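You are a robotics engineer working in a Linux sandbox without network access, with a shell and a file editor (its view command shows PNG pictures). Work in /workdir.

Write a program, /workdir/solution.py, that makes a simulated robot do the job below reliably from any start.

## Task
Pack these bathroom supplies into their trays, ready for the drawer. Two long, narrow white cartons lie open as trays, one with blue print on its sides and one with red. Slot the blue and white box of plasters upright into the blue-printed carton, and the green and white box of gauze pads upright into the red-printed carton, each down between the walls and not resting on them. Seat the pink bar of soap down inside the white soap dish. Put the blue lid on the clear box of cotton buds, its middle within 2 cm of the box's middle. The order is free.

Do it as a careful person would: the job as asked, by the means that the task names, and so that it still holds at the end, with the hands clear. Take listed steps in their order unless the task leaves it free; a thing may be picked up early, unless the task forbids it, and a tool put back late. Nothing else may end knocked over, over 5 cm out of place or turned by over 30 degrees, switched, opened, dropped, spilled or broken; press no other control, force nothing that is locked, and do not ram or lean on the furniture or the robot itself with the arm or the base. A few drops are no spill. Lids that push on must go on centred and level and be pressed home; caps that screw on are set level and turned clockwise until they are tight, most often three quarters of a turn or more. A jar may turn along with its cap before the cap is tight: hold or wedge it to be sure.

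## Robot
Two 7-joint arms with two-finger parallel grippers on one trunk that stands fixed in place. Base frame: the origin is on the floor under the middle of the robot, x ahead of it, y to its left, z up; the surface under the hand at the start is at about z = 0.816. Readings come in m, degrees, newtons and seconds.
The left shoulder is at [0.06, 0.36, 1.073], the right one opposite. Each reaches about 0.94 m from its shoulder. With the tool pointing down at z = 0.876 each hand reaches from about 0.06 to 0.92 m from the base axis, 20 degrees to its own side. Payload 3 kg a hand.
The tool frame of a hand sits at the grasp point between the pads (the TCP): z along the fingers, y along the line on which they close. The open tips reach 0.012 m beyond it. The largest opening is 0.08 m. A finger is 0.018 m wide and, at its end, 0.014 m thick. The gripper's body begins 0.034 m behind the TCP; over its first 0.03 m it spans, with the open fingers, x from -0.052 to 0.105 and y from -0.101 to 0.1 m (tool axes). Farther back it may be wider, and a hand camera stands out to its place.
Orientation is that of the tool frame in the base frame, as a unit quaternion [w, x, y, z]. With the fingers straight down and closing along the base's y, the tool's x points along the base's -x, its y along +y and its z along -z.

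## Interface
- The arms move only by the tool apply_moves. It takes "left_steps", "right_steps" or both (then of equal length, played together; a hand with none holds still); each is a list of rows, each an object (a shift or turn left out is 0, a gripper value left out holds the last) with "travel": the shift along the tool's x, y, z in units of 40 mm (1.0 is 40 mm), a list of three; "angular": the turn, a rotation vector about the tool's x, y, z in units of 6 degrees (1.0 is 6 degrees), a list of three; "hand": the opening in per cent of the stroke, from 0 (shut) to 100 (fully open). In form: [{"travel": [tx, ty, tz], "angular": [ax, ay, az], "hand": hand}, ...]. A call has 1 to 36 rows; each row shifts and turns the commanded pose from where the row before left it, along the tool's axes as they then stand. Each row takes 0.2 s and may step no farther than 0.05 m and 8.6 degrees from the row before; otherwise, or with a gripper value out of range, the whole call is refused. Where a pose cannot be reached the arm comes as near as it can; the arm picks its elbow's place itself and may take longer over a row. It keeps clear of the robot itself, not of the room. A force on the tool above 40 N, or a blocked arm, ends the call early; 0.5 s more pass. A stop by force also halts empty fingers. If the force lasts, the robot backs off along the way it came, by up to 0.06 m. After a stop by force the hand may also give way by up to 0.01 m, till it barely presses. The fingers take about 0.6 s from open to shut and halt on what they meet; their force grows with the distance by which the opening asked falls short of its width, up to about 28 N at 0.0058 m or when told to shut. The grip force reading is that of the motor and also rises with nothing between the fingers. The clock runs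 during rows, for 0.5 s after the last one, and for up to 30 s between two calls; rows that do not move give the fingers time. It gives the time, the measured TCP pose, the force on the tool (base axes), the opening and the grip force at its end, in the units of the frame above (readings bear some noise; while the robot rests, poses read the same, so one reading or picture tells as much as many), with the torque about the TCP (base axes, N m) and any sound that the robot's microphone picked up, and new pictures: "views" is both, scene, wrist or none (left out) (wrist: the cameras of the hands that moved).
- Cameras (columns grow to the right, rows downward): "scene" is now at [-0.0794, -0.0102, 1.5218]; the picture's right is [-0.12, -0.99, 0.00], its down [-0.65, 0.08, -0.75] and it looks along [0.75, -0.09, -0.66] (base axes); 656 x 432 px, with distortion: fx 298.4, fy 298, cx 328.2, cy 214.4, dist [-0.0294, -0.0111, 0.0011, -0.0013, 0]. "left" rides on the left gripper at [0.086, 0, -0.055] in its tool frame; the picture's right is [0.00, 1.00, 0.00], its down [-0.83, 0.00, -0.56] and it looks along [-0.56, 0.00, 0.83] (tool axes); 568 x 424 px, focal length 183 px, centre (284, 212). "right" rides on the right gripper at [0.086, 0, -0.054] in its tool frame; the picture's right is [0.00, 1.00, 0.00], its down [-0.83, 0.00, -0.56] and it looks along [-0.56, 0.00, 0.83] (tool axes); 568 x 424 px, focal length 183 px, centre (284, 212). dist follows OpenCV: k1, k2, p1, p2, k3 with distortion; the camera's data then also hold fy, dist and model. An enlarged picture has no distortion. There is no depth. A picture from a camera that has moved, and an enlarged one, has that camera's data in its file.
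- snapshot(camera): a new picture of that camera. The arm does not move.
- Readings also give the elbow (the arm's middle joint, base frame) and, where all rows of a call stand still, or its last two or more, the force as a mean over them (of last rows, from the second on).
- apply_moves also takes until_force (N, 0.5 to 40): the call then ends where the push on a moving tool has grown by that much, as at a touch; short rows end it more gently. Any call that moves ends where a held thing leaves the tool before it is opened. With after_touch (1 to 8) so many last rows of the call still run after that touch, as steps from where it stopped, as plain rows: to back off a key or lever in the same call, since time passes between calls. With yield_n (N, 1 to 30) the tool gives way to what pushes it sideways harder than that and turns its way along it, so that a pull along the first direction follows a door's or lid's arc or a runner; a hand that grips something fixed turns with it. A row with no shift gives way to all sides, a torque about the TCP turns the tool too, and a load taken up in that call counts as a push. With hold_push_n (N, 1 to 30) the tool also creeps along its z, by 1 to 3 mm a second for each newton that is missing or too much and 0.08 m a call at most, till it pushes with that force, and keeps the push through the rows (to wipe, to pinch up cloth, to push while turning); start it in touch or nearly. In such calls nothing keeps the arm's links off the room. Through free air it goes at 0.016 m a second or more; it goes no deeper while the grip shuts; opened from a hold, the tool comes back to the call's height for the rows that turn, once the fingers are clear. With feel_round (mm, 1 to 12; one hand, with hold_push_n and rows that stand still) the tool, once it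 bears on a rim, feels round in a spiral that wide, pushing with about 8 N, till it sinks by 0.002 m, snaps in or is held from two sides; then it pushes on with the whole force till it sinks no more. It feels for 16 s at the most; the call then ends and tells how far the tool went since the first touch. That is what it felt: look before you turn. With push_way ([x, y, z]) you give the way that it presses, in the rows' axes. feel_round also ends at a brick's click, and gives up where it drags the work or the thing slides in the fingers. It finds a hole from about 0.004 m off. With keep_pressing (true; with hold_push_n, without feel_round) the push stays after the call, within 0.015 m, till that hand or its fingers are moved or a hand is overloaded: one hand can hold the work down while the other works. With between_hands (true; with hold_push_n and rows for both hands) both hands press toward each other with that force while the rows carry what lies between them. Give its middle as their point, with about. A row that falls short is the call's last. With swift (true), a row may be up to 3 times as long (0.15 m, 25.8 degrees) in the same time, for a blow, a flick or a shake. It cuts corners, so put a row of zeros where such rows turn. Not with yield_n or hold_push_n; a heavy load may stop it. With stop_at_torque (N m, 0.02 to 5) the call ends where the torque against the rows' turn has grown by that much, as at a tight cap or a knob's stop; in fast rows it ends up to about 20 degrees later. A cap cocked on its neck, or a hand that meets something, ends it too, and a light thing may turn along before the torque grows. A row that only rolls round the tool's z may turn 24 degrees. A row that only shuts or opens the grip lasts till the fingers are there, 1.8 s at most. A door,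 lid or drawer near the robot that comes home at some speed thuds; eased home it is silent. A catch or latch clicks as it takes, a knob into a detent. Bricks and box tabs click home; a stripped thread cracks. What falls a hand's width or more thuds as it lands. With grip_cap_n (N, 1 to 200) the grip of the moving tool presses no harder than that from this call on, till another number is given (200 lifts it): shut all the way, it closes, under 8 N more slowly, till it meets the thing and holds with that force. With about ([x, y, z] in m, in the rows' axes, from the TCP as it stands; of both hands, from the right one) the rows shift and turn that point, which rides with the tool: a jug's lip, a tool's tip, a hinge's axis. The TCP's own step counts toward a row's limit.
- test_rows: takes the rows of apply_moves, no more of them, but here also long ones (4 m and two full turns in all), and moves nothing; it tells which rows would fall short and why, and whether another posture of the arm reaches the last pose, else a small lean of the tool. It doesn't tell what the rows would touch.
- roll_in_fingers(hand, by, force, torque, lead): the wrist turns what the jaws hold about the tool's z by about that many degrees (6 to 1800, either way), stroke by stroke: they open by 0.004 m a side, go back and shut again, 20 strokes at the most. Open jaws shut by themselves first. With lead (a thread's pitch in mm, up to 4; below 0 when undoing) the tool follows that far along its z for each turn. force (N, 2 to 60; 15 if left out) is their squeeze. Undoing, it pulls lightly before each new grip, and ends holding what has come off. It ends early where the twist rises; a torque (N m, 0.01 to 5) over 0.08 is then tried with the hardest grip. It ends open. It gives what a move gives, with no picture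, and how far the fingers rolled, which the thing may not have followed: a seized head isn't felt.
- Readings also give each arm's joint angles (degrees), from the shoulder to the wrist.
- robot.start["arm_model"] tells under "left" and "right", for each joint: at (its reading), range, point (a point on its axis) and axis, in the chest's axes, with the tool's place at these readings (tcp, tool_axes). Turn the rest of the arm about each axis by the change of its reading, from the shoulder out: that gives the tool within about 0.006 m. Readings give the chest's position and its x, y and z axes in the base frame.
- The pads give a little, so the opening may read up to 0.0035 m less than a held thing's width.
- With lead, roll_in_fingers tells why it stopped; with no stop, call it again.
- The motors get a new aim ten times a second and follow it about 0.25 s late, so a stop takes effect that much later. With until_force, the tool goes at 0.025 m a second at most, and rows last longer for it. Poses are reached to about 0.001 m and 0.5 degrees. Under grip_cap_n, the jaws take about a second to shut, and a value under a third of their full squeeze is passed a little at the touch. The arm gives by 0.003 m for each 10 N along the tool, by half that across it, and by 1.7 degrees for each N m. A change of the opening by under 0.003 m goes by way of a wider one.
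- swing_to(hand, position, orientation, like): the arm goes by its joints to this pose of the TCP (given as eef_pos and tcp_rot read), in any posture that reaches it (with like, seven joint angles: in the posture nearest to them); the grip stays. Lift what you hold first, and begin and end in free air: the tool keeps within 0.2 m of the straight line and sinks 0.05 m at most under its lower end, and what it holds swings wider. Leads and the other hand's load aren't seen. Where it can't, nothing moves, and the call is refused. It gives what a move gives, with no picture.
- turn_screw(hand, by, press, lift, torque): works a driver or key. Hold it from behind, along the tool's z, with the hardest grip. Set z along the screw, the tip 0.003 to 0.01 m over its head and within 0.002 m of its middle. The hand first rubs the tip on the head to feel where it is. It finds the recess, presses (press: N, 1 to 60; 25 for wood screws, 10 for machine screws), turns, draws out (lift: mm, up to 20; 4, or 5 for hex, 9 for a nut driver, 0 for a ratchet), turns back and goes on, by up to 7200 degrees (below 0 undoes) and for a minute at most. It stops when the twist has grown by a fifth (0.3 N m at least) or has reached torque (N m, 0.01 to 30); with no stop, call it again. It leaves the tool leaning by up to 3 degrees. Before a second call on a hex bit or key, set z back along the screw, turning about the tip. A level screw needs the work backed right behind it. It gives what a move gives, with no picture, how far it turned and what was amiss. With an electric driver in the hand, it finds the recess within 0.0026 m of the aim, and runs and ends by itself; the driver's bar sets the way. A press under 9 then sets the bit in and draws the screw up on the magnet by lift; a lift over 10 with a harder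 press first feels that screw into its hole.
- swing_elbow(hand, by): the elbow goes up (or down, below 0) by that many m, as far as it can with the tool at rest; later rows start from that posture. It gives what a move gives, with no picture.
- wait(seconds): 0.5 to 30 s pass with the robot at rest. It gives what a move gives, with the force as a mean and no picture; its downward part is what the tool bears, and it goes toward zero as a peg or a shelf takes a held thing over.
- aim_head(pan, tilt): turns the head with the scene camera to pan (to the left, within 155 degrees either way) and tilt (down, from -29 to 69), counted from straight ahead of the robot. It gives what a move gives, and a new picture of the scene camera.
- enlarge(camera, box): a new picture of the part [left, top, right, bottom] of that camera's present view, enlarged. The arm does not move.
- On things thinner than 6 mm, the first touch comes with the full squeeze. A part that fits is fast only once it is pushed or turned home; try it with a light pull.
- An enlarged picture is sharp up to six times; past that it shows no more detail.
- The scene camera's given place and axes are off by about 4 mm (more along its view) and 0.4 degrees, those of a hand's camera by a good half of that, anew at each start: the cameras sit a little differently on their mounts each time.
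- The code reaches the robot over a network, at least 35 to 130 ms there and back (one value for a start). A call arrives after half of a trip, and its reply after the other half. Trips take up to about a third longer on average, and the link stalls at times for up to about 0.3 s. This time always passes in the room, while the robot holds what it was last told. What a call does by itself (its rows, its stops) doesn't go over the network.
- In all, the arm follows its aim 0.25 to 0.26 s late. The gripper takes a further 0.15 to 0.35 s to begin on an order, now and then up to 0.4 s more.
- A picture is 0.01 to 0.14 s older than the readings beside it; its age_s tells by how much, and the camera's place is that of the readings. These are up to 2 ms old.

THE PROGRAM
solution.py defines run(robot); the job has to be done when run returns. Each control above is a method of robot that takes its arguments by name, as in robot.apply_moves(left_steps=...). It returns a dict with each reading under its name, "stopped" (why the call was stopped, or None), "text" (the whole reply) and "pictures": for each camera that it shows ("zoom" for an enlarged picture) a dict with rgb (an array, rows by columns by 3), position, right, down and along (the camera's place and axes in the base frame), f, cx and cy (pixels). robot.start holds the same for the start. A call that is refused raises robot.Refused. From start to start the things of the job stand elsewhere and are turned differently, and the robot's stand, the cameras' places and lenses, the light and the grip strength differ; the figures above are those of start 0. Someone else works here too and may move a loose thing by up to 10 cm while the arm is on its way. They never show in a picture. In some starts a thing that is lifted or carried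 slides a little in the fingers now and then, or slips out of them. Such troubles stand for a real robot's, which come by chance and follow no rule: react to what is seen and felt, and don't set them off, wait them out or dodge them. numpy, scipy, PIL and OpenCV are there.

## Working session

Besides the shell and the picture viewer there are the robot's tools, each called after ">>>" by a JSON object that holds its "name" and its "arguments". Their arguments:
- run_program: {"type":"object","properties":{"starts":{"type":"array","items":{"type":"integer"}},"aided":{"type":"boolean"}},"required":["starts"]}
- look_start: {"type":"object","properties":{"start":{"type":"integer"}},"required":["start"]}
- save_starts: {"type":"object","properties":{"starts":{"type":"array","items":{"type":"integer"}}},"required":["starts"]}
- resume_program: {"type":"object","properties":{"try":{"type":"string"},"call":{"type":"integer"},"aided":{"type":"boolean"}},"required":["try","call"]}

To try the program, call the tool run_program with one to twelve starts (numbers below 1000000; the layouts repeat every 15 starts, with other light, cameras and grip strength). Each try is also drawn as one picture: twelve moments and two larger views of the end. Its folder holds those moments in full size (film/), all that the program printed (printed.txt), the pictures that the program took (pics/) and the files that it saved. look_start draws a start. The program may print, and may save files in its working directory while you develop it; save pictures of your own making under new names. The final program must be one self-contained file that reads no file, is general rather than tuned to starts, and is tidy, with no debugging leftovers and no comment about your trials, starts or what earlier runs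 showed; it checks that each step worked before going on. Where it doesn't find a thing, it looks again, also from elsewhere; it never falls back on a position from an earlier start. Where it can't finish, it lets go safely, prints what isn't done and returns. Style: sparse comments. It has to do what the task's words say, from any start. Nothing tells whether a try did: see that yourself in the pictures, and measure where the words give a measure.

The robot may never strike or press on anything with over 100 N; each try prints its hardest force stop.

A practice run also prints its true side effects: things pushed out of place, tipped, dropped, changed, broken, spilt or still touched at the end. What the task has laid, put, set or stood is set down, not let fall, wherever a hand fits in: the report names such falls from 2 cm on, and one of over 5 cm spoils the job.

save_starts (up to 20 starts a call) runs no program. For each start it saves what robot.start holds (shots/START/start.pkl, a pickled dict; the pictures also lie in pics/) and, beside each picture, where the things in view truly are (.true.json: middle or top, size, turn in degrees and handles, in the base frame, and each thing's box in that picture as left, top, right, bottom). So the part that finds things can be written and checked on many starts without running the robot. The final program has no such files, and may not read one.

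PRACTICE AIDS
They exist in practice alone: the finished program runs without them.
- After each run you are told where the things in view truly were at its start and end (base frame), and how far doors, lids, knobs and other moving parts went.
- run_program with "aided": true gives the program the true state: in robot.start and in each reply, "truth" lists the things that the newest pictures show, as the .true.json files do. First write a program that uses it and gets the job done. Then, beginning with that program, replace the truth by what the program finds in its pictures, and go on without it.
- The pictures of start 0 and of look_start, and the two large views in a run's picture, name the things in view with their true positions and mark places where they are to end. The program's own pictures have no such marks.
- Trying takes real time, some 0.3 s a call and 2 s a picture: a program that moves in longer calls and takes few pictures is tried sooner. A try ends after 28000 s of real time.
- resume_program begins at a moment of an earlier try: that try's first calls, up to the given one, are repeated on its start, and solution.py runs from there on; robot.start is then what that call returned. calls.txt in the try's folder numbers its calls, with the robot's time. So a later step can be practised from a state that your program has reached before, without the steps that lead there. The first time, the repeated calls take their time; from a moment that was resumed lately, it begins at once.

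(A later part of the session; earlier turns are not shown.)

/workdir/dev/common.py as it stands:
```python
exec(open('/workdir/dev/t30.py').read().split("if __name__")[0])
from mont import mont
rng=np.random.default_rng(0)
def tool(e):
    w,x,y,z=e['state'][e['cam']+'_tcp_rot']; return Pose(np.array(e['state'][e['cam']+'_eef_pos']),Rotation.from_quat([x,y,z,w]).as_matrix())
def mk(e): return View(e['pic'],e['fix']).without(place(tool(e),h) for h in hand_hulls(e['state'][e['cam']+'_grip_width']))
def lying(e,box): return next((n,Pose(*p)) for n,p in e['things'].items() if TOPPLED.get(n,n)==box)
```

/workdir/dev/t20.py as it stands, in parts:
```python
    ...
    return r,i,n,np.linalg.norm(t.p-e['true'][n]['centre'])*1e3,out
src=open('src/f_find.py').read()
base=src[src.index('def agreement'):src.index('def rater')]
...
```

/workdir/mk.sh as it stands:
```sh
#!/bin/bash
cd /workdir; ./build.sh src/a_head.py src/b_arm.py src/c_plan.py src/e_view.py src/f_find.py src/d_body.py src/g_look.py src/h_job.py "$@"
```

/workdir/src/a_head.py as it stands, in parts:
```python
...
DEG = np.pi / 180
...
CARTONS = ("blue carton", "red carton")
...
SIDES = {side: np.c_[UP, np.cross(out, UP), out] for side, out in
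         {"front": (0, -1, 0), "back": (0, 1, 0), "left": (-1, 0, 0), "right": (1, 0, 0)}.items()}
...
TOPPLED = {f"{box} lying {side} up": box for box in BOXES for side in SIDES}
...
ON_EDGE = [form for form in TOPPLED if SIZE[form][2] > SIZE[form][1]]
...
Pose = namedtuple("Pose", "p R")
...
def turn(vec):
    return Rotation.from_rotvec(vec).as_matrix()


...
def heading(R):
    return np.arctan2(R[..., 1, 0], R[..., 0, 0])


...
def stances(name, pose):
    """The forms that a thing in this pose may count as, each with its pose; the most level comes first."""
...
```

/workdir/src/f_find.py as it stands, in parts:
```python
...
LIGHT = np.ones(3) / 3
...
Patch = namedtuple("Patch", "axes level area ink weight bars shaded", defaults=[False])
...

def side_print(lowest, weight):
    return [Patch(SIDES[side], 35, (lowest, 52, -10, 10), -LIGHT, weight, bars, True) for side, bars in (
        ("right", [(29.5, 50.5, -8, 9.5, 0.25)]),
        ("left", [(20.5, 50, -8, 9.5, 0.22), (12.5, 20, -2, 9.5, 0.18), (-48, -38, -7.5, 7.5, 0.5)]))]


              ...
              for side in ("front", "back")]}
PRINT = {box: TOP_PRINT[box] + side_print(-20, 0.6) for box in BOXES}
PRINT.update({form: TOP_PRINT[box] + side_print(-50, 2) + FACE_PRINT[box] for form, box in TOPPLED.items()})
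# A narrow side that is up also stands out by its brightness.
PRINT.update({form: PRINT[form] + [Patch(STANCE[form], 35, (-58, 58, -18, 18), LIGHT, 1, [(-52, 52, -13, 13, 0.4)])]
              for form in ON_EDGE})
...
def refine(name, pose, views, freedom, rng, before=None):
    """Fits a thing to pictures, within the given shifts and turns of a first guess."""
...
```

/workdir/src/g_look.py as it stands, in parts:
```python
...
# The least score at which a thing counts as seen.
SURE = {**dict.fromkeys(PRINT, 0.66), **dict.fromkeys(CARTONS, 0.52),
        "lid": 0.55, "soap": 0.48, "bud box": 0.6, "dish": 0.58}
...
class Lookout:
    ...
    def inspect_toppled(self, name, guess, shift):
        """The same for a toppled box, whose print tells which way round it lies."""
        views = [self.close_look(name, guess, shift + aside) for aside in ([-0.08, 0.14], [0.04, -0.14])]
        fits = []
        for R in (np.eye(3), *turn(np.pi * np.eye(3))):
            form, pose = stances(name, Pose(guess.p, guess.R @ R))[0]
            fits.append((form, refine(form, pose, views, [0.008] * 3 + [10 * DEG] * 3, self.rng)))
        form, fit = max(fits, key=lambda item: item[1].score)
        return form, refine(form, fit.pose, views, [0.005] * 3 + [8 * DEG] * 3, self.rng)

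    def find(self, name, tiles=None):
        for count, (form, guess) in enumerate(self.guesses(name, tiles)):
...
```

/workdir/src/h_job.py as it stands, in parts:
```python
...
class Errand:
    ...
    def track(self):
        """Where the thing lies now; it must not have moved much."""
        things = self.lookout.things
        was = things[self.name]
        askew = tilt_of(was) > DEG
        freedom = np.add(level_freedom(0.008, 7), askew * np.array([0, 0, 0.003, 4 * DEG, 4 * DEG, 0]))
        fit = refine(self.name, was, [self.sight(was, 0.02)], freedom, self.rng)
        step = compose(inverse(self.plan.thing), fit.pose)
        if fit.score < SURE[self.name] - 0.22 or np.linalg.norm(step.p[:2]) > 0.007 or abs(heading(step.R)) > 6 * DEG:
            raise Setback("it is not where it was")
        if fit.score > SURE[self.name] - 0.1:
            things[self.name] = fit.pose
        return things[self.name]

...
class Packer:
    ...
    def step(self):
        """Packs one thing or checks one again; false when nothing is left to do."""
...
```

View /workdir/view/a.png

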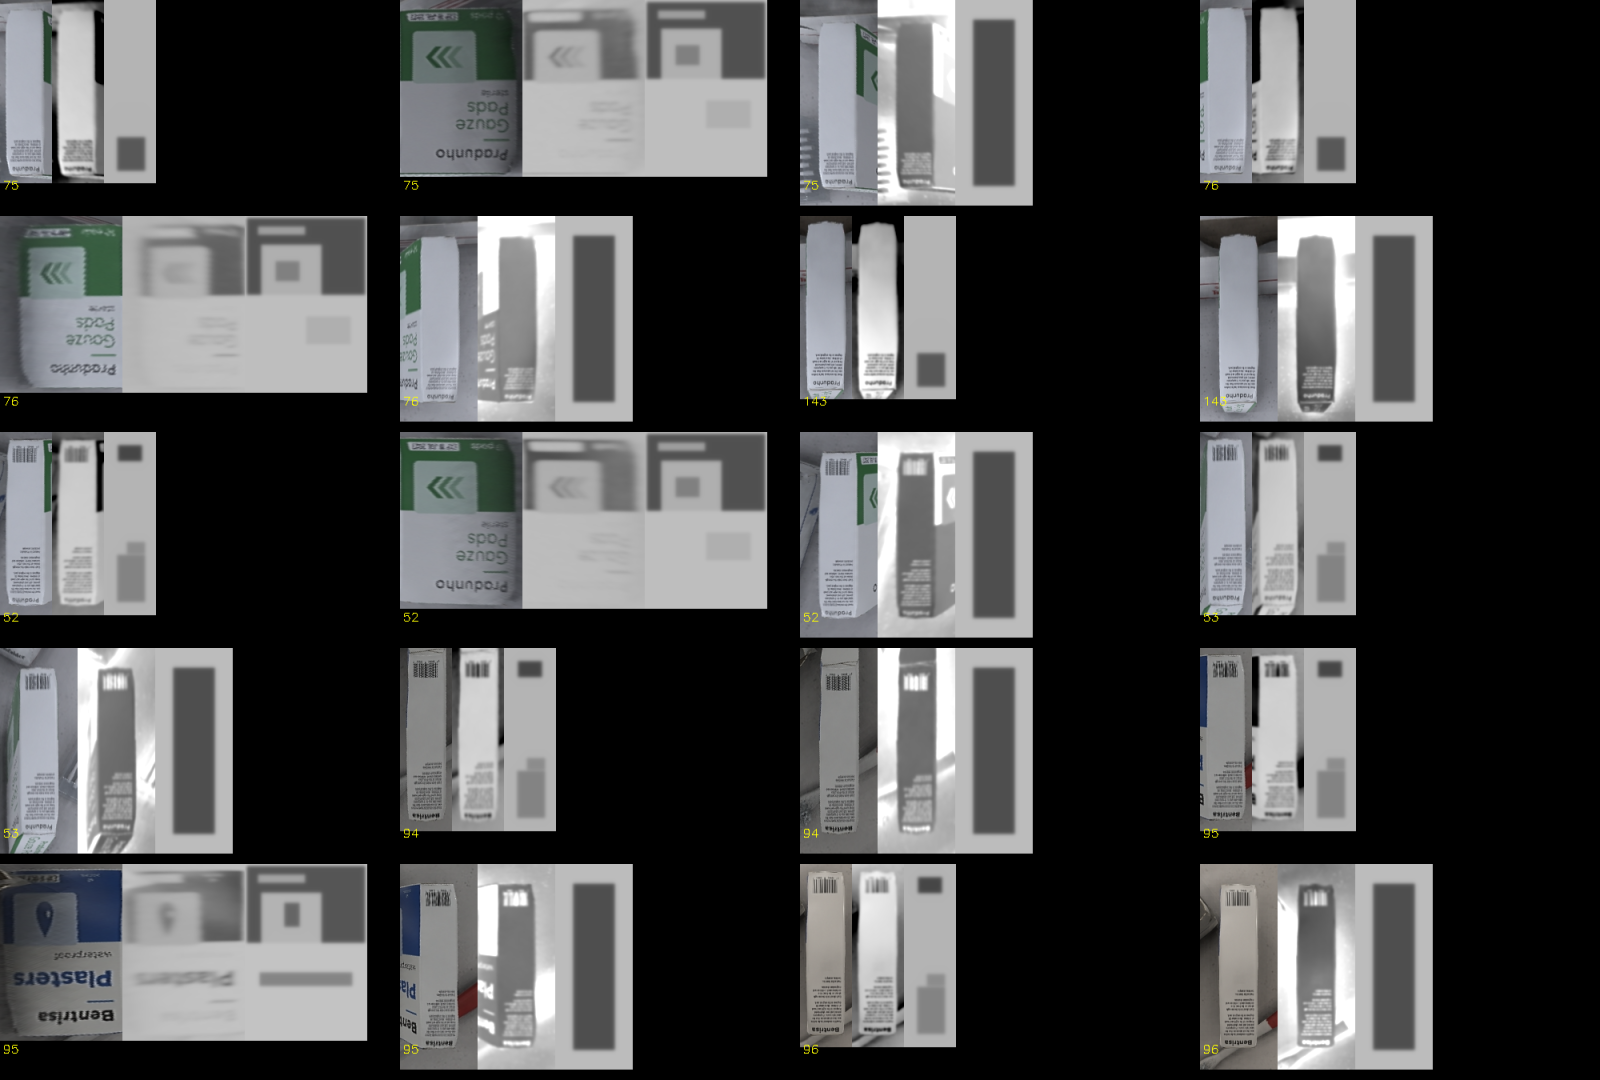

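```bash
cd /workdir && time python3 dev/t33.py 036_start16 036_start17 & cd /workdir && python3 dev/t33.py 036_start18 036_start20 034_start15 034_start16 034_start17 > /tmp/t33b.txt; wait; cat /tmp/t33b.txt
```

```text
036_start16 47 3385 0.25/25 0.49/1 0.27/12 | gauze lying front up 0.83 [-0.7 -1.5 -2.7] askew 24 t 2 7
036_start16 111 3576 0.18/44 0.34/5 0.19/13 | gauze lying front up 0.85 [-0.8 -0.7 -1.8] askew 23 t 2 3
036_start16 129 3403 0.23/25 0.40/5 0.25/13 | gauze lying front up 0.85 [-0.1 -0.1 -1.1] askew 24 t 2 4
036_start17 47 3012 0.38/24 0.27/14 0.55/3 | gauze lying left up 0.75 [ 0.5  0.3 -1.2] askew 1 t 2 8
036_start17 70 739 0.36/23 0.49/19 0.53/8 | gauze lying right up 0.64 [ 1.5  1.  -1.5] askew 1 t 2 9
036_start17 86 2251 0.30/10 0.63/1 0.35/18 | plasters lying front up 0.83 [ 0.5 -0.9 -1.2] askew 27 t 2 4
036_start17 117 1757 0.51/3 0.37/16 0.62/4 | plasters lying right up 0.60 [-0.2 -1.3 -0.3] askew 39 t 3 11
036_start17 149 1892 0.18/68 0.20/22 0.29/15 | gauze lying left up 0.50 [-7.6  0.6 -0.7] askew 3 t 2 8
036_start17 164 1756 0.24/23 0.28/18 0.34/13 | gauze lying right up 0.48 [-4.  -0.5  5.2] askew 9 t 2 8
036_start17 182 1471 0.18/32 0.24/29 0.26/18 | gauze lying right up 0.66 [-0.9 -0.5  1.1] askew 1 t 2 9
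036_start17 215 2145 0.19/25 0.25/9 0.32/11 | gauze lying right up 0.65 [-0.   0.1 -1.2] askew 0 t 2 9
036_start17 233 1240 0.30/23 0.41/14 0.43/12 | gauze lying right up 0.50 [-5.1  1.   7.1] askew 11 t 2 8
036_start18 47 1721 0.22/32 0.51/2 0.28/17 | gauze lying front up 0.81 [-0.9 -0.5 -1. ] askew 28 t 2 8
036_start18 62 2575 0.21/16 0.43/4 0.23/18 | gauze lying front up 0.86 [-0.8  0.9  0.2] askew 23 t 3 6
036_start18 85 3746 0.34/18 0.54/6 0.48/5 | gauze lying front up 0.86 [ 0.3 -0.4  0.3] askew 41 t 2 5
036_start18 96 1321 0.41/25 0.42/24 0.49/21 | gauze lying right up 0.38 [-16.6  -5.6  -1.9] askew 13 t 2 8
036_start18 117 1364 0.26/20 0.28/18 0.40/9 | gauze lying right up 0.61 [-0.1 -1.1 -1.2] askew 17 t 2 7
036_start18 204 1286 0.39/26 0.45/8 0.48/18 | gauze lying right up 0.41 [-11.9  -4.2  -1.7] askew 5 t 2 9
036_start18 222 1737 0.20/23 0.21/17 0.32/3 | gauze lying right up 0.59 [ 0.3 -0.8 -1.2] askew 17 t 2 9
036_start18 309 1333 0.44/23 0.44/22 0.51/19 | gauze lying right up 0.42 [-11.2  -4.1  -1.9] askew 4 t 2 10
036_start18 332 1428 0.23/24 0.26/19 0.38/12 | gauze lying right up 0.34 [-9.2 20.  11.3] askew 24 t 2 11
036_start18 372 4906 0.16/34 0.53/1 0.20/36 | plasters lying back up 0.80 [-0.1  0.   1. ] askew 2 t 2 7
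036_start20 61 4225 0.24/15 0.58/2 0.28/14 | gauze lying front up 0.87 [ 0.2 -0.8  0.6] askew 2 t 2 6
036_start20 84 4276 0.29/11 0.60/1 0.31/8 | gauze lying back up 0.81 [ 0.1 -1.1  0.4] askew 27 t 2 4
036_start20 113 2724 0.27/17 0.57/1 0.32/17 | plasters lying front up 0.79 [-0.3 -0.9 -1.1] askew 29 t 2 4
034_start15 48 2675 0.25/16 0.62/5 0.29/28 | gauze lying back up 0.87 [ 1.  -0.4  0.3] askew 2 t 2 3
034_start16 47 2776 0.31/23 0.49/3 0.45/2 | gauze lying back up 0.72 [-0.7 -0.7 -2. ] askew 42 t 2 4
034_start16 61 1951 0.26/10 0.56/2 0.28/24 | plasters lying back up 0.72 [-1.4 -0.9 -0.1] askew 31 t 2 4
034_start16 75 2658 0.26/8 0.51/4 0.26/23 | plasters lying back up 0.74 [-1.2 -1.  -1.2] askew 26 t 2 4
034_start16 89 1325 0.29/22 0.35/21 0.44/11 | plasters lying left up 0.78 [ 1.   0.8 -0.2] askew 2 t 2 5
034_start17 65 2665 0.34/18 0.56/4 0.54/4 | plasters lying front up 0.67 [ 0.5  0.9 -2.4] askew 47 t 2 4
034_start17 75 3553 0.30/26 0.51/1 0.39/3 | plasters lying front up 0.69 [ 0.4  1.2 -1.8] askew 38 t 1 4
034_start17 85 3482 0.31/26 0.52/2 0.41/3 | plasters lying front up 0.69 [ 0.1  1.5 -2. ] askew 37 t 2 4
034_start17 95 3531 0.30/26 0.55/1 0.40/3 | plasters lying front up 0.72 [-0.6  1.1 -2.2] askew 37 t 2 4
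034_start17 105 3484 0.29/24 0.53/3 0.37/2 | plasters lying front up 0.72 [ 0.4  1.  -1.9] askew 36 t 1 4
034_start17 115 3503 0.28/27 0.51/3 0.38/4 | plasters lying front up 0.71 [-0.6  0.8 -0.8] askew 36 t 2 4
034_start17 125 3535 0.28/30 0.52/2 0.39/7 | plasters lying front up 0.69 [ 0.1  1.4 -1.2] askew 36 t 2 4
034_start17 135 3588 0.26/29 0.53/1 0.35/6 | plasters lying front up 0.67 [ 0.2 -0.1 -0.5] askew 37 t 2 4
034_start17 145 3522 0.28/28 0.51/2 0.35/6 | plasters lying front up 0.71 [-0.5  1.2 -0.7] askew 36 t 2 4
034_start17 155 3660 0.24/25 0.54/4 0.34/4 | plasters lying front up 0.70 [ 0.2  0.6 -0.8] askew 35 t 2 4
real	2m31.861s
user	2m24.696s
sys	0m5.705s
```

```bash
cd /workdir && python3 - <<'E'
def sub(f,a,b,n=1):
    s=open(f).read(); assert s.count(a)>=1,(f,a); open(f,'w').write(s.replace(a,b) if n==0 else s.replace(a,b,n))
sub('src/f_find.py','''def side_print(lowest, weight):
    return [Patch(SIDES[side], 35, (lowest, 52, -10, 10), -LIGHT, weight, bars, True) for side, bars in (''','''def side_print(area, weight):
    return [Patch(SIDES[side], 35, area, -LIGHT, weight, bars, True) for side, bars in (''')
sub('src/f_find.py','side_print(-20, 0.6)','side_print((-20, 52, -10, 10), 0.6)')
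sub('src/f_find.py','side_print(-50, 2)','side_print((-49, 50, -7, 7), 1.5)')
sub('src/f_find.py','(-58, 58, -18, 18), LIGHT, 1, [(-52, 52, -13, 13, 0.4)]','(-58, 58, -17, 17), LIGHT, 1.5, [(-52.5, 52.5, -12, 12, 0.4)]')
sub('src/g_look.py','''        for R in (np.eye(3), *turn(np.pi * np.eye(3))):
            form, pose = stances(name, Pose(guess.p, guess.R @ R))[0]
            fits.append((form, refine(form, pose, views, [0.008] * 3 + [10 * DEG] * 3, self.rng)))
        form, fit = max(fits, key=lambda item: item[1].score)
        return form, refine(form, fit.pose, views, [0.005] * 3 + [8 * DEG] * 3, self.rng)''','''        for R in (np.eye(3), *turn(np.pi * np.eye(3))):
            form, pose = stances(name, Pose(guess.p, guess.R @ R))[0]
            fits.append((form, refine(form, pose, views, [0.012] * 3 + [14 * DEG] * 3, self.rng)))
        for count, wide in ((2, 1), (1, 0.4)):
            fits = [(form, refine(form, fit.pose, views, [0.012 * wide] * 3 + [16 * DEG * wide] * 3, self.rng))
                    for form, fit in sorted(fits, key=lambda item: -item[1].score)[:count]]
        return fits[0]''')
E
python3 dev/t32.py;  (python3 dev/t33.py 036_start16 036_start17 > /tmp/t33a.txt & python3 dev/t33.py 036_start18 034_start16 > /tmp/t33b.txt; wait); cat /tmp/t33a.txt /tmp/t33b.txt
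```

```text
036_start17 gauze lying right up 0.74 [ 0.7  0.4 -0.1]
    75  1.00*1.2=0.72  1.00*2.3=0.85  1.00*1.2=0.77
    76  1.00*1.4=0.51  1.00*1.6=0.83  1.00*1.4=0.69
    143  1.00*1.3=0.72  1.00*1.3=0.71
036_start17 gauze lying left up 0.80 [ 0.8  0.6 -1.2]
    52  1.00*1.3=0.81  1.00*2.0=0.85  1.00*1.3=0.75
    53  1.00*1.3=0.83  1.00*1.3=0.75
034_start16 plasters lying left up 0.76 [ 1.4 -0.1  0.6]
    94  1.00*1.2=0.85  1.00*1.2=0.70
    95  1.00*1.4=0.83  1.00*1.8=0.82  1.00*1.4=0.60
    96  1.00*1.5=0.74  1.00*1.5=0.63
036_start17 plasters lying right up 0.62 [-0.8 -1.1  0.5]
    122  1.00*1.3=0.83  1.00*0.6=0.71  1.00*0.4=0.56  1.00*2.8=0.49  1.00*0.4=0.48
    123  1.00*1.4=0.49  1.00*1.4=0.82
036_start18 gauze lying right up 0.73 [ 0.2 -0.3  1.4]
    337  1.00*1.4=0.68  1.00*1.3=0.71  1.00*1.4=0.80
    338  1.00*0.6=0.75  1.00*0.3=0.72  1.00*1.2=0.69  1.00*1.2=0.76
036_start16 47 3385 0.25/25 0.49/1 0.27/12 | gauze lying front up 0.89 [-1.1 -1.  -1.8] askew 24 t 2 9
036_start16 111 3576 0.18/44 0.34/5 0.19/13 | gauze lying front up 0.90 [-0.8 -0.4 -1.8] askew 24 t 2 6
036_start16 129 3403 0.23/25 0.40/5 0.25/13 | gauze lying front up 0.89 [ 0.3  0.2 -1.7] askew 24 t 2 6
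036_start17 47 3012 0.38/24 0.27/14 0.55/3 | gauze lying left up 0.80 [ 0.8  0.7 -1.2] askew 1 t 2 15
036_start17 70 739 0.36/23 0.49/19 0.53/8 | gauze lying right up 0.74 [0.8 0.4 0. ] askew 1 t 2 9
036_start17 86 2251 0.30/10 0.63/1 0.35/18 | plasters lying front up 0.87 [ 0.4 -0.5 -1. ] askew 27 t 2 7
036_start17 117 1757 0.51/3 0.37/16 0.62/4 | plasters lying right up 0.62 [-0.8 -1.2  0.5] askew 39 t 2 11
036_start17 149 1892 0.18/68 0.20/22 0.29/15 | gauze lying right up 0.73 [ 0.2  0.7 -0.4] askew 1 t 2 12
036_start17 164 1756 0.24/23 0.28/18 0.34/13 | gauze lying right up 0.73 [-0.1  0.4  0. ] askew 1 t 2 12
036_start17 182 1471 0.18/32 0.24/29 0.26/18 | gauze lying right up 0.74 [-2.1 -0.6  2.9] askew 2 t 2 14
036_start17 215 2145 0.19/25 0.25/9 0.32/11 | gauze lying right up 0.73 [-0.1  0.3 -0.2] askew 1 t 2 14
036_start17 233 1240 0.30/23 0.41/14 0.43/12 | gauze lying right up 0.74 [ 0.1 -0.   0.3] askew 1 t 3 10
036_start18 47 1721 0.22/32 0.51/2 0.28/17 | gauze lying front up 0.88 [ 0.1  0.7 -0.7] askew 25 t 2 11
036_start18 62 2575 0.21/16 0.43/4 0.23/18 | gauze lying front up 0.89 [-0.6  0.9  0.6] askew 23 t 2 12
036_start18 85 3746 0.34/18 0.54/6 0.48/5 | gauze lying front up 0.90 [ 0.7 -0.5 -0.8] askew 41 t 2 8
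036_start18 96 1321 0.41/25 0.42/24 0.49/21 | gauze lying right up 0.73 [ 0.4 -0.2  1. ] askew 17 t 2 12
036_start18 117 1364 0.26/20 0.28/18 0.40/9 | gauze lying right up 0.74 [-0.4 -0.2  0.3] askew 16 t 3 14
036_start18 204 1286 0.39/26 0.45/8 0.48/18 | gauze lying right up 0.74 [-0.3 -0.2  0.7] askew 17 t 3 16
036_start18 222 1737 0.20/23 0.21/17 0.32/3 | gauze lying right up 0.74 [-0.3 -0.2  1.2] askew 17 t 3 13
036_start18 309 1333 0.44/23 0.44/22 0.51/19 | gauze lying right up 0.73 [-0.3 -0.3  1.1] askew 17 t 3 13
036_start18 332 1428 0.23/24 0.26/19 0.38/12 | gauze lying right up 0.73 [ 0.2 -0.3  1.4] askew 17 t 2 13
036_start18 372 4906 0.16/34 0.53/1 0.20/36 | plasters lying back up 0.80 [-0.2  0.   1. ] askew 2 t 2 8
034_start16 47 2776 0.30/23 0.51/3 0.48/2 | gauze lying back up 0.85 [-1.4  0.1 -1.1] askew 41 t 2 8
034_start16 61 1951 0.25/10 0.56/2 0.29/4 | plasters lying back up 0.82 [-1.1 -0.9 -0.6] askew 30 t 2 6
034_start16 75 2658 0.24/12 0.45/4 0.25/23 | plasters lying back up 0.84 [-0.9 -1.  -1.7] askew 26 t 2 5
034_start16 89 1325 0.31/20 0.37/36 0.45/11 | plasters lying left up 0.76 [ 1.4 -0.2  0.5] askew 1 t 2 7
```

```bash
cd /workdir && python3 - <<'E'
def sub(f,a,b,n=1):
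    s=open(f).read(); assert s.count(a)>=1,(f,a); open(f,'w').write(s.replace(a,b) if n==0 else s.replace(a,b,n))
sub('src/g_look.py','SURE = {**dict.fromkeys(PRINT, 0.66), **dict.fromkeys(CARTONS, 0.52),','SURE = {**dict.fromkeys(PRINT, 0.66), **dict.fromkeys(ON_EDGE, 0.6), **dict.fromkeys(CARTONS, 0.52),')
sub('src/h_job.py','''        if fit.score < SURE[self.name] - 0.22 or np.linalg.norm(step.p[:2]) > 0.007 or abs(heading(step.R)) > 6 * DEG:
''','''        moved = max(np.linalg.norm(step.p[:2]) / 0.007, abs(heading(step.R)) / (6 * DEG))
        if fit.score < SURE[self.name] - 0.22 or moved > (1.7 if self.name in TOPPLED else 1):
''')
E
./mk.sh dev/spy.py
```

```text
1778 solution.py
```

>>> {"name": "run_program", "arguments": {"starts": [19,21,22,23,24,25,26,28], "aided": true}}

```text
start 19: the program ran to its end; ended at 384 s after 207 calls; force stops 0; side effects: none; picture: runs/037_start19/film.png
truly, at the start (base frame, m): box of plasters middle [0.375, 0.229, 0.868], turned -18.0 degrees; toothpaste box top [0.47, 0.08, 0.819], turned -90.0 degrees; box of gauze pads middle [0.35, 0.1, 0.868], turned -90.0 degrees; toothpaste box top [0.47, -0.2, 0.819], turned -90.0 degrees; bar of soap middle [0.719, 0.085, 0.831], turned 80.0 degrees; soap dish top [0.827, -0.123, 0.826], turned 126.0 degrees; cotton bud box lid middle [0.353, -0.194, 0.822], turned -90.0 degrees; cotton bud box middle [0.377, -0.067, 0.829], turned 45.0 degrees; toothbrush middle [0.58, 0.15, 0.824], turned -95.0 degrees; toothbrush button middle [0.735, -0.23, 0.906], slid to -0.0 (shut 0.0, open 0.002); toothbrush middle [0.65, 0.16, 0.824], turned -86.0 degrees; electric toothbrush middle [0.75, -0.23, 0.923], turned -90.0 degrees; toothpaste box middle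 [0.47, 0.08, 0.835], turned -90.0 degrees; comb middle [0.59, -0.1, 0.818], turned -83.0 degrees; toothpaste box middle [0.47, -0.2, 0.835], turned -90.0 degrees; tumbler middle [0.78, 0.23, 0.862], turned -90.0 degrees
truly, at the end (base frame, m): box of plasters middle [0.47, 0.08, 0.871], turned -90.0 degrees; toothpaste box top [0.47, 0.08, 0.819], turned -90.0 degrees; box of gauze pads middle [0.469, -0.2, 0.871], turned -90.0 degrees; toothpaste box top [0.47, -0.2, 0.819], turned -90.0 degrees; bar of soap middle [0.831, -0.123, 0.84], turned -52.0 degrees; soap dish top [0.827, -0.123, 0.826], turned 126.0 degrees; cotton bud box lid middle [0.379, -0.068, 0.84], turned -136.0 degrees; cotton bud box middle [0.379, -0.067, 0.829], turned 45.0 degrees
truly, parts that move: toothbrush button slides from 0 (shut) to 2 (open) mm: -0 at the start, -0 to -0 on the way, -0 at the end; hair dryer switch slides from 0 (shut) to 16 (open) mm: 0 at the start, 0 to 0 on the way, 0 at the end; top supply drawer slides from 0 (shut) to 400 (open) mm: 0 at the start, 0 to 0 on the way, 0 at the end
soap -> dish: done
lid -> bud box: done
gauze -> red carton: done
plasters -> blue carton: done

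start 21: the program ran to its end; ended at 382 s after 206 calls; force stops 0; side effects: none; picture: runs/037_start21/film.png
truly, at the start (base frame, m): box of plasters middle [0.393, 0.258, 0.868], turned -170.0 degrees; toothpaste box top [0.457, 0.131, 0.819], turned -78.0 degrees; box of gauze pads middle [0.35, 0.15, 0.868], turned -90.0 degrees; toothpaste box top [0.47, -0.15, 0.819], turned -90.0 degrees; bar of soap middle [0.708, 0.015, 0.831], turned 9.0 degrees; soap dish top [0.866, -0.1, 0.826], turned 97.0 degrees; cotton bud box lid middle [0.318, -0.231, 0.822], turned -90.0 degrees; cotton bud box middle [0.369, -0.046, 0.829], turned 68.0 degrees; toothbrush button middle [0.735, -0.18, 0.906], slid to -0.0 (shut 0.0, open 0.002); electric toothbrush middle [0.75, -0.18, 0.923], turned -90.0 degrees; hairbrush middle [0.596, -0.31, 0.836], turned -96.0 degrees; toothpaste box middle [0.47, -0.15, 0.835], turned -90.0 degrees; comb middle [0.59, -0.05, 0.818], turned -83.0 degrees; toothbrush charger middle [0.85, -0.28, 0.833], turned -90.0 degrees; toothbrush middle [0.58, 0.2, 0.824], turned -95.0 degrees; toothpaste box middle [0.457, 0.131, 0.835], turned -78.0 degrees
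truly, at the end (base frame, m): box of plasters middle [0.457, 0.13, 0.871], turned 102.0 degrees; toothpaste box top [0.457, 0.131, 0.819], turned -78.0 degrees; box of gauze pads middle [0.468, -0.146, 0.871], turned -90.0 degrees; toothpaste box top [0.47, -0.15, 0.819], turned -90.0 degrees; bar of soap middle [0.863, -0.096, 0.84], turned -79.0 degrees; soap dish top [0.866, -0.1, 0.826], turned 98.0 degrees; cotton bud box lid middle [0.373, -0.043, 0.84], turned -112.0 degrees; cotton bud box middle [0.374, -0.042, 0.829], turned 68.0 degrees; small plastic bowl middle [0.625, -0.665, 0.852], turned -90.0 degrees
truly, parts that move: toothbrush button slides from 0 (shut) to 2 (open) mm: -0 at the start, -0 to -0 on the way, -0 at the end; hair dryer switch slides from 0 (shut) to 16 (open) mm: 0 at the start, 0 to 0 on the way, 0 at the end; top supply drawer slides from 0 (shut) to 400 (open) mm: 0 at the start, 0 to 0 on the way, 0 at the end
soap -> dish: done
lid -> bud box: done
gauze -> red carton: done
plasters -> blue carton: done

start 22: the program ran to its end; ended at 400 s after 207 calls; force stops 0; side effects: none; picture: runs/037_start22/film.png
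truly, at the start (base frame, m): box of plasters middle [0.434, 0.234, 0.868], turned 137.0 degrees; toothpaste box top [0.516, 0.091, 0.819], turned -56.0 degrees; box of gauze pads middle [0.389, 0.083, 0.868], turned 9.0 degrees; toothpaste box top [0.52, -0.2, 0.819], turned -90.0 degrees; bar of soap middle [0.725, -0.159, 0.831], turned -77.0 degrees; soap dish top [0.892, -0.126, 0.826], turned 66.0 degrees; cotton bud box lid middle [0.499, -0.397, 0.822], turned -90.0 degrees; cotton bud box middle [0.41, -0.08, 0.829], turned -90.0 degrees; toothpaste box middle [0.52, -0.2, 0.835], turned -90.0 degrees; toothpaste box middle [0.516, 0.091, 0.835], turned -56.0 degrees; toothbrush middle [0.63, 0.15, 0.824], turned -95.0 degrees; cotton bud middle [0.433, -0.08, 0.822], turned -90.0 degrees; cotton bud middle [0.421, -0.082, 0.822], turned -90.0 degrees; cotton bud middle [0.427, -0.079, 0.822], turned -90.0 degrees; cotton bud middle [0.414, -0.08, 0.822], turned -90.0 degrees; cotton bud middle [0.401, -0.082, 0.822], turned -90.0 degrees
truly, at the end (base frame, m): box of plasters middle [0.517, 0.089, 0.871], turned 123.0 degrees; toothpaste box top [0.516, 0.091, 0.819], turned -56.0 degrees; box of gauze pads middle [0.52, -0.199, 0.871], turned -90.0 degrees; toothpaste box top [0.52, -0.2, 0.819], turned -90.0 degrees; bar of soap middle [0.889, -0.121, 0.84], turned -115.0 degrees; soap dish top [0.892, -0.126, 0.826], turned 66.0 degrees; cotton bud box lid middle [0.414, -0.079, 0.84], turned -90.0 degrees; cotton bud box middle [0.413, -0.08, 0.829], turned -90.0 degrees
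truly, parts that move: toothbrush button slides from 0 (shut) to 2 (open) mm: -0 at the start, -0 to -0 on the way, -0 at the end; top supply drawer slides from 0 (shut) to 400 (open) mm: 0 at the start, 0 to 0 on the way, 0 at the end; hair dryer switch slides from 0 (shut) to 16 (open) mm: 0 at the start, 0 to 0 on the way, 0 at the end
soap -> dish: done
lid -> bud box: done
gauze -> red carton: done
plasters -> blue carton: done

start 23: the program ran to its end; ended at 511 s after 234 calls; force stops 0; side effects: none; picture: runs/037_start23/film.png
truly, at the start (base frame, m): box of plasters middle [0.407, 0.23, 0.868], turned -79.0 degrees; toothpaste box top [0.475, 0.087, 0.819], turned 95.0 degrees; box of gauze pads middle [0.373, 0.109, 0.868], turned -44.0 degrees; toothpaste box top [0.455, -0.211, 0.819], turned -75.0 degrees; bar of soap middle [0.714, -0.139, 0.831], turned -25.0 degrees; soap dish top [0.844, -0.018, 0.826], turned -84.0 degrees; cotton bud box lid middle [0.398, -0.42, 0.822], turned -90.0 degrees; cotton bud box middle [0.36, -0.08, 0.829], turned -90.0 degrees; toothbrush button middle [0.735, -0.23, 0.906], slid to -0.0 (shut 0.0, open 0.002); electric toothbrush middle [0.75, -0.23, 0.923], turned -90.0 degrees; comb middle [0.59, -0.1, 0.818], turned -83.0 degrees; hairbrush middle [0.596, -0.36, 0.836], turned -96.0 degrees; toothbrush middle [0.58, 0.15, 0.824], turned -95.0 degrees; toothpaste box middle [0.455, -0.211, 0.835], turned -75.0 degrees; toothpaste box middle [0.475, 0.087, 0.835], turned 95.0 degrees; toothbrush middle [0.65, 0.16, 0.824], turned -86.0 degrees
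truly, at the end (base frame, m): box of plasters middle [0.474, 0.085, 0.871], turned -85.0 degrees; toothpaste box top [0.475, 0.087, 0.819], turned 95.0 degrees; box of gauze pads middle [0.455, -0.209, 0.871], turned -75.0 degrees; toothpaste box top [0.455, -0.211, 0.819], turned -75.0 degrees; bar of soap middle [0.84, -0.021, 0.84], turned -86.0 degrees; soap dish top [0.844, -0.018, 0.826], turned -84.0 degrees; cotton bud box lid middle [0.358, -0.082, 0.84], turned -90.0 degrees; cotton bud box middle [0.359, -0.082, 0.829], turned -90.0 degrees
truly, parts that move: toothbrush button slides from 0 (shut) to 2 (open) mm: -0 at the start, -0 to -0 on the way, -0 at the end; hair dryer switch slides from 0 (shut) to 16 (open) mm: 0 at the start, 0 to 0 on the way, 0 at the end; top supply drawer slides from 0 (shut) to 400 (open) mm: 0 at the start, 0 to 0 on the way, 0 at the end
soap -> dish: done
lid -> bud box: done
gauze -> red carton: done
plasters -> blue carton: done

start 24: the program ran to its end; ended at 418 s after 224 calls; force stops 0; side effects: none; picture: runs/037_start24/film.png
truly, at the start (base frame, m): box of plasters middle [0.391, 0.255, 0.868], turned 157.0 degrees; toothpaste box top [0.47, 0.13, 0.819], turned -90.0 degrees; box of gauze pads middle [0.372, 0.157, 0.868], turned -113.0 degrees; toothpaste box top [0.47, -0.15, 0.819], turned -90.0 degrees; bar of soap middle [0.702, 0.022, 0.831], turned -171.0 degrees; soap dish top [0.86, -0.099, 0.826], turned 0.0 degrees; cotton bud box lid middle [0.316, -0.232, 0.822], turned -90.0 degrees; cotton bud box middle [0.351, -0.04, 0.829], turned -88.0 degrees; toothbrush middle [0.58, 0.2, 0.824], turned -95.0 degrees; toothbrush middle [0.65, 0.21, 0.824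], turned -86.0 degrees; tumbler middle [0.78, 0.28, 0.862], turned -90.0 degrees; toothpaste box middle [0.47, -0.15, 0.835], turned -90.0 degrees; comb middle [0.59, -0.05, 0.818], turned -83.0 degrees; cotton bud middle [0.374, -0.039, 0.822], turned -88.0 degrees; cotton bud middle [0.368, -0.038, 0.822], turned -88.0 degrees; cotton bud middle [0.362, -0.041, 0.822], turned -88.0 degrees
truly, at the end (base frame, m): box of plasters middle [0.469, 0.129, 0.871], turned 90.0 degrees; toothpaste box top [0.47, 0.13, 0.819], turned -90.0 degrees; box of gauze pads middle [0.469, -0.147, 0.871], turned -90.0 degrees; toothpaste box top [0.47, -0.15, 0.819], turned -90.0 degrees; bar of soap middle [0.861, -0.1, 0.84], turned -177.0 degrees; soap dish top [0.86, -0.099, 0.826], turned 0.0 degrees; cotton bud box lid middle [0.353, -0.035, 0.84], turned -88.0 degrees; cotton bud box middle [0.355, -0.035, 0.829], turned -88.0 degrees; small plastic bowl middle [0.625, -0.665, 0.852], turned -90.0 degrees
truly, parts that move: hair dryer switch slides from 0 (shut) to 16 (open) mm: 0 at the start, 0 to 0 on the way, 0 at the end; top supply drawer slides from 0 (shut) to 400 (open) mm: 0 at the start, 0 to 0 on the way, 0 at the end; toothbrush button slides from 0 (shut) to 2 (open) mm: -0 at the start, -0 to -0 on the way, -0 at the end; top toiletry drawer slides from 0 (shut) to 400 (open) mm: 0 at the start, 0 to 0 on the way, 0 at the end
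The soap: it is not where it was.
soap -> dish: done
lid -> bud box: done
gauze -> red carton: done
plasters -> blue carton: done

start 25: the program ran to its end; ended at 538 s after 269 calls; force stops 0; side effects: none; picture: runs/037_start25/film.png
truly, at the start (base frame, m): box of plasters middle [0.324, 0.204, 0.868], turned 94.0 degrees; toothpaste box top [0.42, 0.03, 0.819], turned -90.0 degrees; box of gauze pads middle [0.309, 0.064, 0.868], turned 119.0 degrees; toothpaste box top [0.42, -0.25, 0.819], turned -90.0 degrees; bar of soap middle [0.646, -0.146, 0.831], turned -7.0 degrees; soap dish top [0.775, -0.265, 0.826], turned 87.0 degrees; cotton bud box lid middle [0.318, -0.535, 0.822], turned -90.0 degrees; cotton bud box middle [0.31, -0.13, 0.829], turned -90.0 degrees; toothbrush middle [0.53, 0.1, 0.824], turned -95.0 degrees; toothbrush middle [0.6, 0.11, 0.824], turned -86.0 degrees; tumbler middle [0.73, 0.18, 0.862], turned -90.0 degrees; toothpaste box middle [0.42, 0.03, 0.835], turned -90.0 degrees; hairbrush middle [0.546, -0.41, 0.836], turned -96.0 degrees; electric toothbrush middle [0.7, -0.28, 0.923], turned -90.0 degrees; toothpaste box middle [0.42, -0.25, 0.835], turned -90.0 degrees; toothbrush pot middle [0.77, 0.05, 0.866], turned -90.0 degrees
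truly, at the end (base frame, m): box of plasters middle [0.421, 0.031, 0.871], turned 89.0 degrees; toothpaste box top [0.42, 0.03, 0.819], turned -90.0 degrees; box of gauze pads middle [0.419, -0.247, 0.871], turned 90.0 degrees; toothpaste box top [0.42, -0.25, 0.819], turned -90.0 degrees; bar of soap middle [0.774, -0.27, 0.84], turned -91.0 degrees; soap dish top [0.775, -0.265, 0.826], turned 87.0 degrees; cotton bud box lid middle [0.311, -0.127, 0.844], turned -90.0 degrees; cotton bud box middle [0.31, -0.13, 0.829], turned -90.0 degrees; hairbrush middle [0.546, -0.41, 0.836], turned -96.0 degrees
truly, parts that move: hair dryer switch slides from 0 (shut) to 16 (open) mm: 0 at the start, 0 to 0 on the way, 0 at the end; top supply drawer slides from 0 (shut) to 400 (open) mm: 0 at the start, 0 to 0 on the way, 0 at the end; toothbrush button slides from 0 (shut) to 2 (open) mm: -0 at the start, -0 to -0 on the way, -0 at the end; wipes pack lid turns from 0 (shut) to 125 (open) degrees: -0 at the start, -0 to -0 on the way, -0 at the end
The lid: the right hand did not arrive (stopped in row 25 (right hand): the held thing left the tool; the commanded pose is now the measured one).
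The lid: the bud box is not where it was.
Putting back the lid: there is no clear way to carry it.
soap -> dish: done
lid -> bud box: done
gauze -> red carton: done
plasters -> blue carton: done

start 26: the program ran to its end; ended at 408 s after 206 calls; force stops 0; side effects: none; picture: runs/037_start26/film.png
truly, at the start (base frame, m): box of plasters middle [0.398, 0.185, 0.868], turned -130.0 degrees; toothpaste box top [0.47, 0.03, 0.819], turned -90.0 degrees; box of gauze pads middle [0.374, 0.064, 0.868], turned 151.0 degrees; toothpaste box top [0.47, -0.25, 0.819], turned -90.0 degrees; bar of soap middle [0.689, -0.179, 0.831], turned -64.0 degrees; soap dish top [0.851, -0.144, 0.826], turned 69.0 degrees; cotton bud box lid middle [0.326, -0.347, 0.822], turned -90.0 degrees; cotton bud box middle [0.38, -0.116, 0.829], turned -126.0 degrees; toothbrush button middle [0.735, -0.28, 0.906], slid to -0.0 (shut 0.0, open 0.002); electric toothbrush middle [0.75, -0.28, 0.923], turned -90.0 degrees; toothpaste box middle [0.47, -0.25, 0.835], turned -90.0 degrees; toothbrush middle [0.58, 0.1, 0.824], turned -95.0 degrees; comb middle [0.59, -0.15, 0.818], turned -83.0 degrees; toothbrush middle [0.65, 0.11, 0.824], turned -86.0 degrees; tumbler middle [0.78, 0.18, 0.862], turned -90.0 degrees; hairbrush middle [0.596, -0.41, 0.836], turned -96.0 degrees
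truly, at the end (base frame, m): box of plasters middle [0.47, 0.03, 0.871], turned -90.0 degrees; toothpaste box top [0.47, 0.03, 0.819], turned -90.0 degrees; box of gauze pads middle [0.47, -0.249, 0.871], turned 90.0 degrees; toothpaste box top [0.47, -0.25, 0.819], turned -90.0 degrees; bar of soap middle [0.847, -0.15, 0.84], turned 74.0 degrees; soap dish top [0.851, -0.144, 0.826], turned 69.0 degrees; cotton bud box lid middle [0.385, -0.116, 0.84], turned -126.0 degrees; cotton bud box middle [0.384, -0.116, 0.829], turned -126.0 degrees
truly, parts that move: toothbrush button slides from 0 (shut) to 2 (open) mm: -0 at the start, -0 to -0 on the way, -0 at the end; hair dryer switch slides from 0 (shut) to 16 (open) mm: 0 at the start, 0 to 0 on the way, 0 at the end; top supply drawer slides from 0 (shut) to 400 (open) mm: 0 at the start, 0 to 0 on the way, 0 at the end
soap -> dish: done
lid -> bud box: done
gauze -> red carton: done
plasters -> blue carton: done

start 28: the program ran to its end; ended at 440 s after 233 calls; force stops 0; side effects: none; picture: runs/037_start28/film.png
truly, at the start (base frame, m): box of plasters middle [0.392, 0.146, 0.868], turned 100.0 degrees; toothpaste box top [0.467, -0.038, 0.819], turned 51.0 degrees; box of gauze pads middle [0.35, 0.0, 0.868], turned -90.0 degrees; toothpaste box top [0.456, -0.284, 0.819], turned 107.0 degrees; bar of soap middle [0.672, -0.279, 0.831], turned -78.0 degrees; soap dish top [0.842, -0.195, 0.826], turned -37.0 degrees; cotton bud box lid middle [0.36, -0.568, 0.822], turned -90.0 degrees; cotton bud box middle [0.36, -0.18, 0.829], turned -90.0 degrees; hairbrush middle [0.596, -0.46, 0.836], turned -96.0 degrees; toothbrush button middle [0.735, -0.33, 0.906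], slid to -0.0 (shut 0.0, open 0.002); toothpaste box middle [0.456, -0.284, 0.835], turned 107.0 degrees; toothpaste box middle [0.467, -0.038, 0.835], turned 51.0 degrees; electric toothbrush middle [0.75, -0.33, 0.923], turned -90.0 degrees; toothbrush middle [0.58, 0.05, 0.824], turned -95.0 degrees; comb middle [0.59, -0.2, 0.818], turned -83.0 degrees; cotton bud middle [0.377, -0.179, 0.822], turned -90.0 degrees
truly, at the end (base frame, m): box of plasters middle [0.468, -0.036, 0.871], turned 50.0 degrees; toothpaste box top [0.467, -0.038, 0.819], turned 51.0 degrees; box of gauze pads middle [0.457, -0.282, 0.871], turned -73.0 degrees; toothpaste box top [0.456, -0.284, 0.819], turned 107.0 degrees; bar of soap middle [0.843, -0.192, 0.84], turned -36.0 degrees; soap dish top [0.842, -0.195, 0.826], turned -36.0 degrees; cotton bud box lid middle [0.364, -0.177, 0.84], turned 90.0 degrees; cotton bud box middle [0.364, -0.177, 0.829], turned -90.0 degrees; hairbrush middle [0.596, -0.46, 0.836], turned -96.0 degrees
truly, parts that move: toothbrush button slides from 0 (shut) to 2 (open) mm: -0 at the start, -0 to -0 on the way, -0 at the end; hair dryer switch slides from 0 (shut) to 16 (open) mm: 0 at the start, 0 to 0 on the way, 0 at the end; top supply drawer slides from 0 (shut) to 400 (open) mm: 0 at the start, 0 to 0 on the way, 0 at the end
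The soap: it is not where it was.
The soap: it is not where it was.
soap -> dish: done
lid -> bud box: done
gauze -> red carton: done
plasters -> blue carton: done
```

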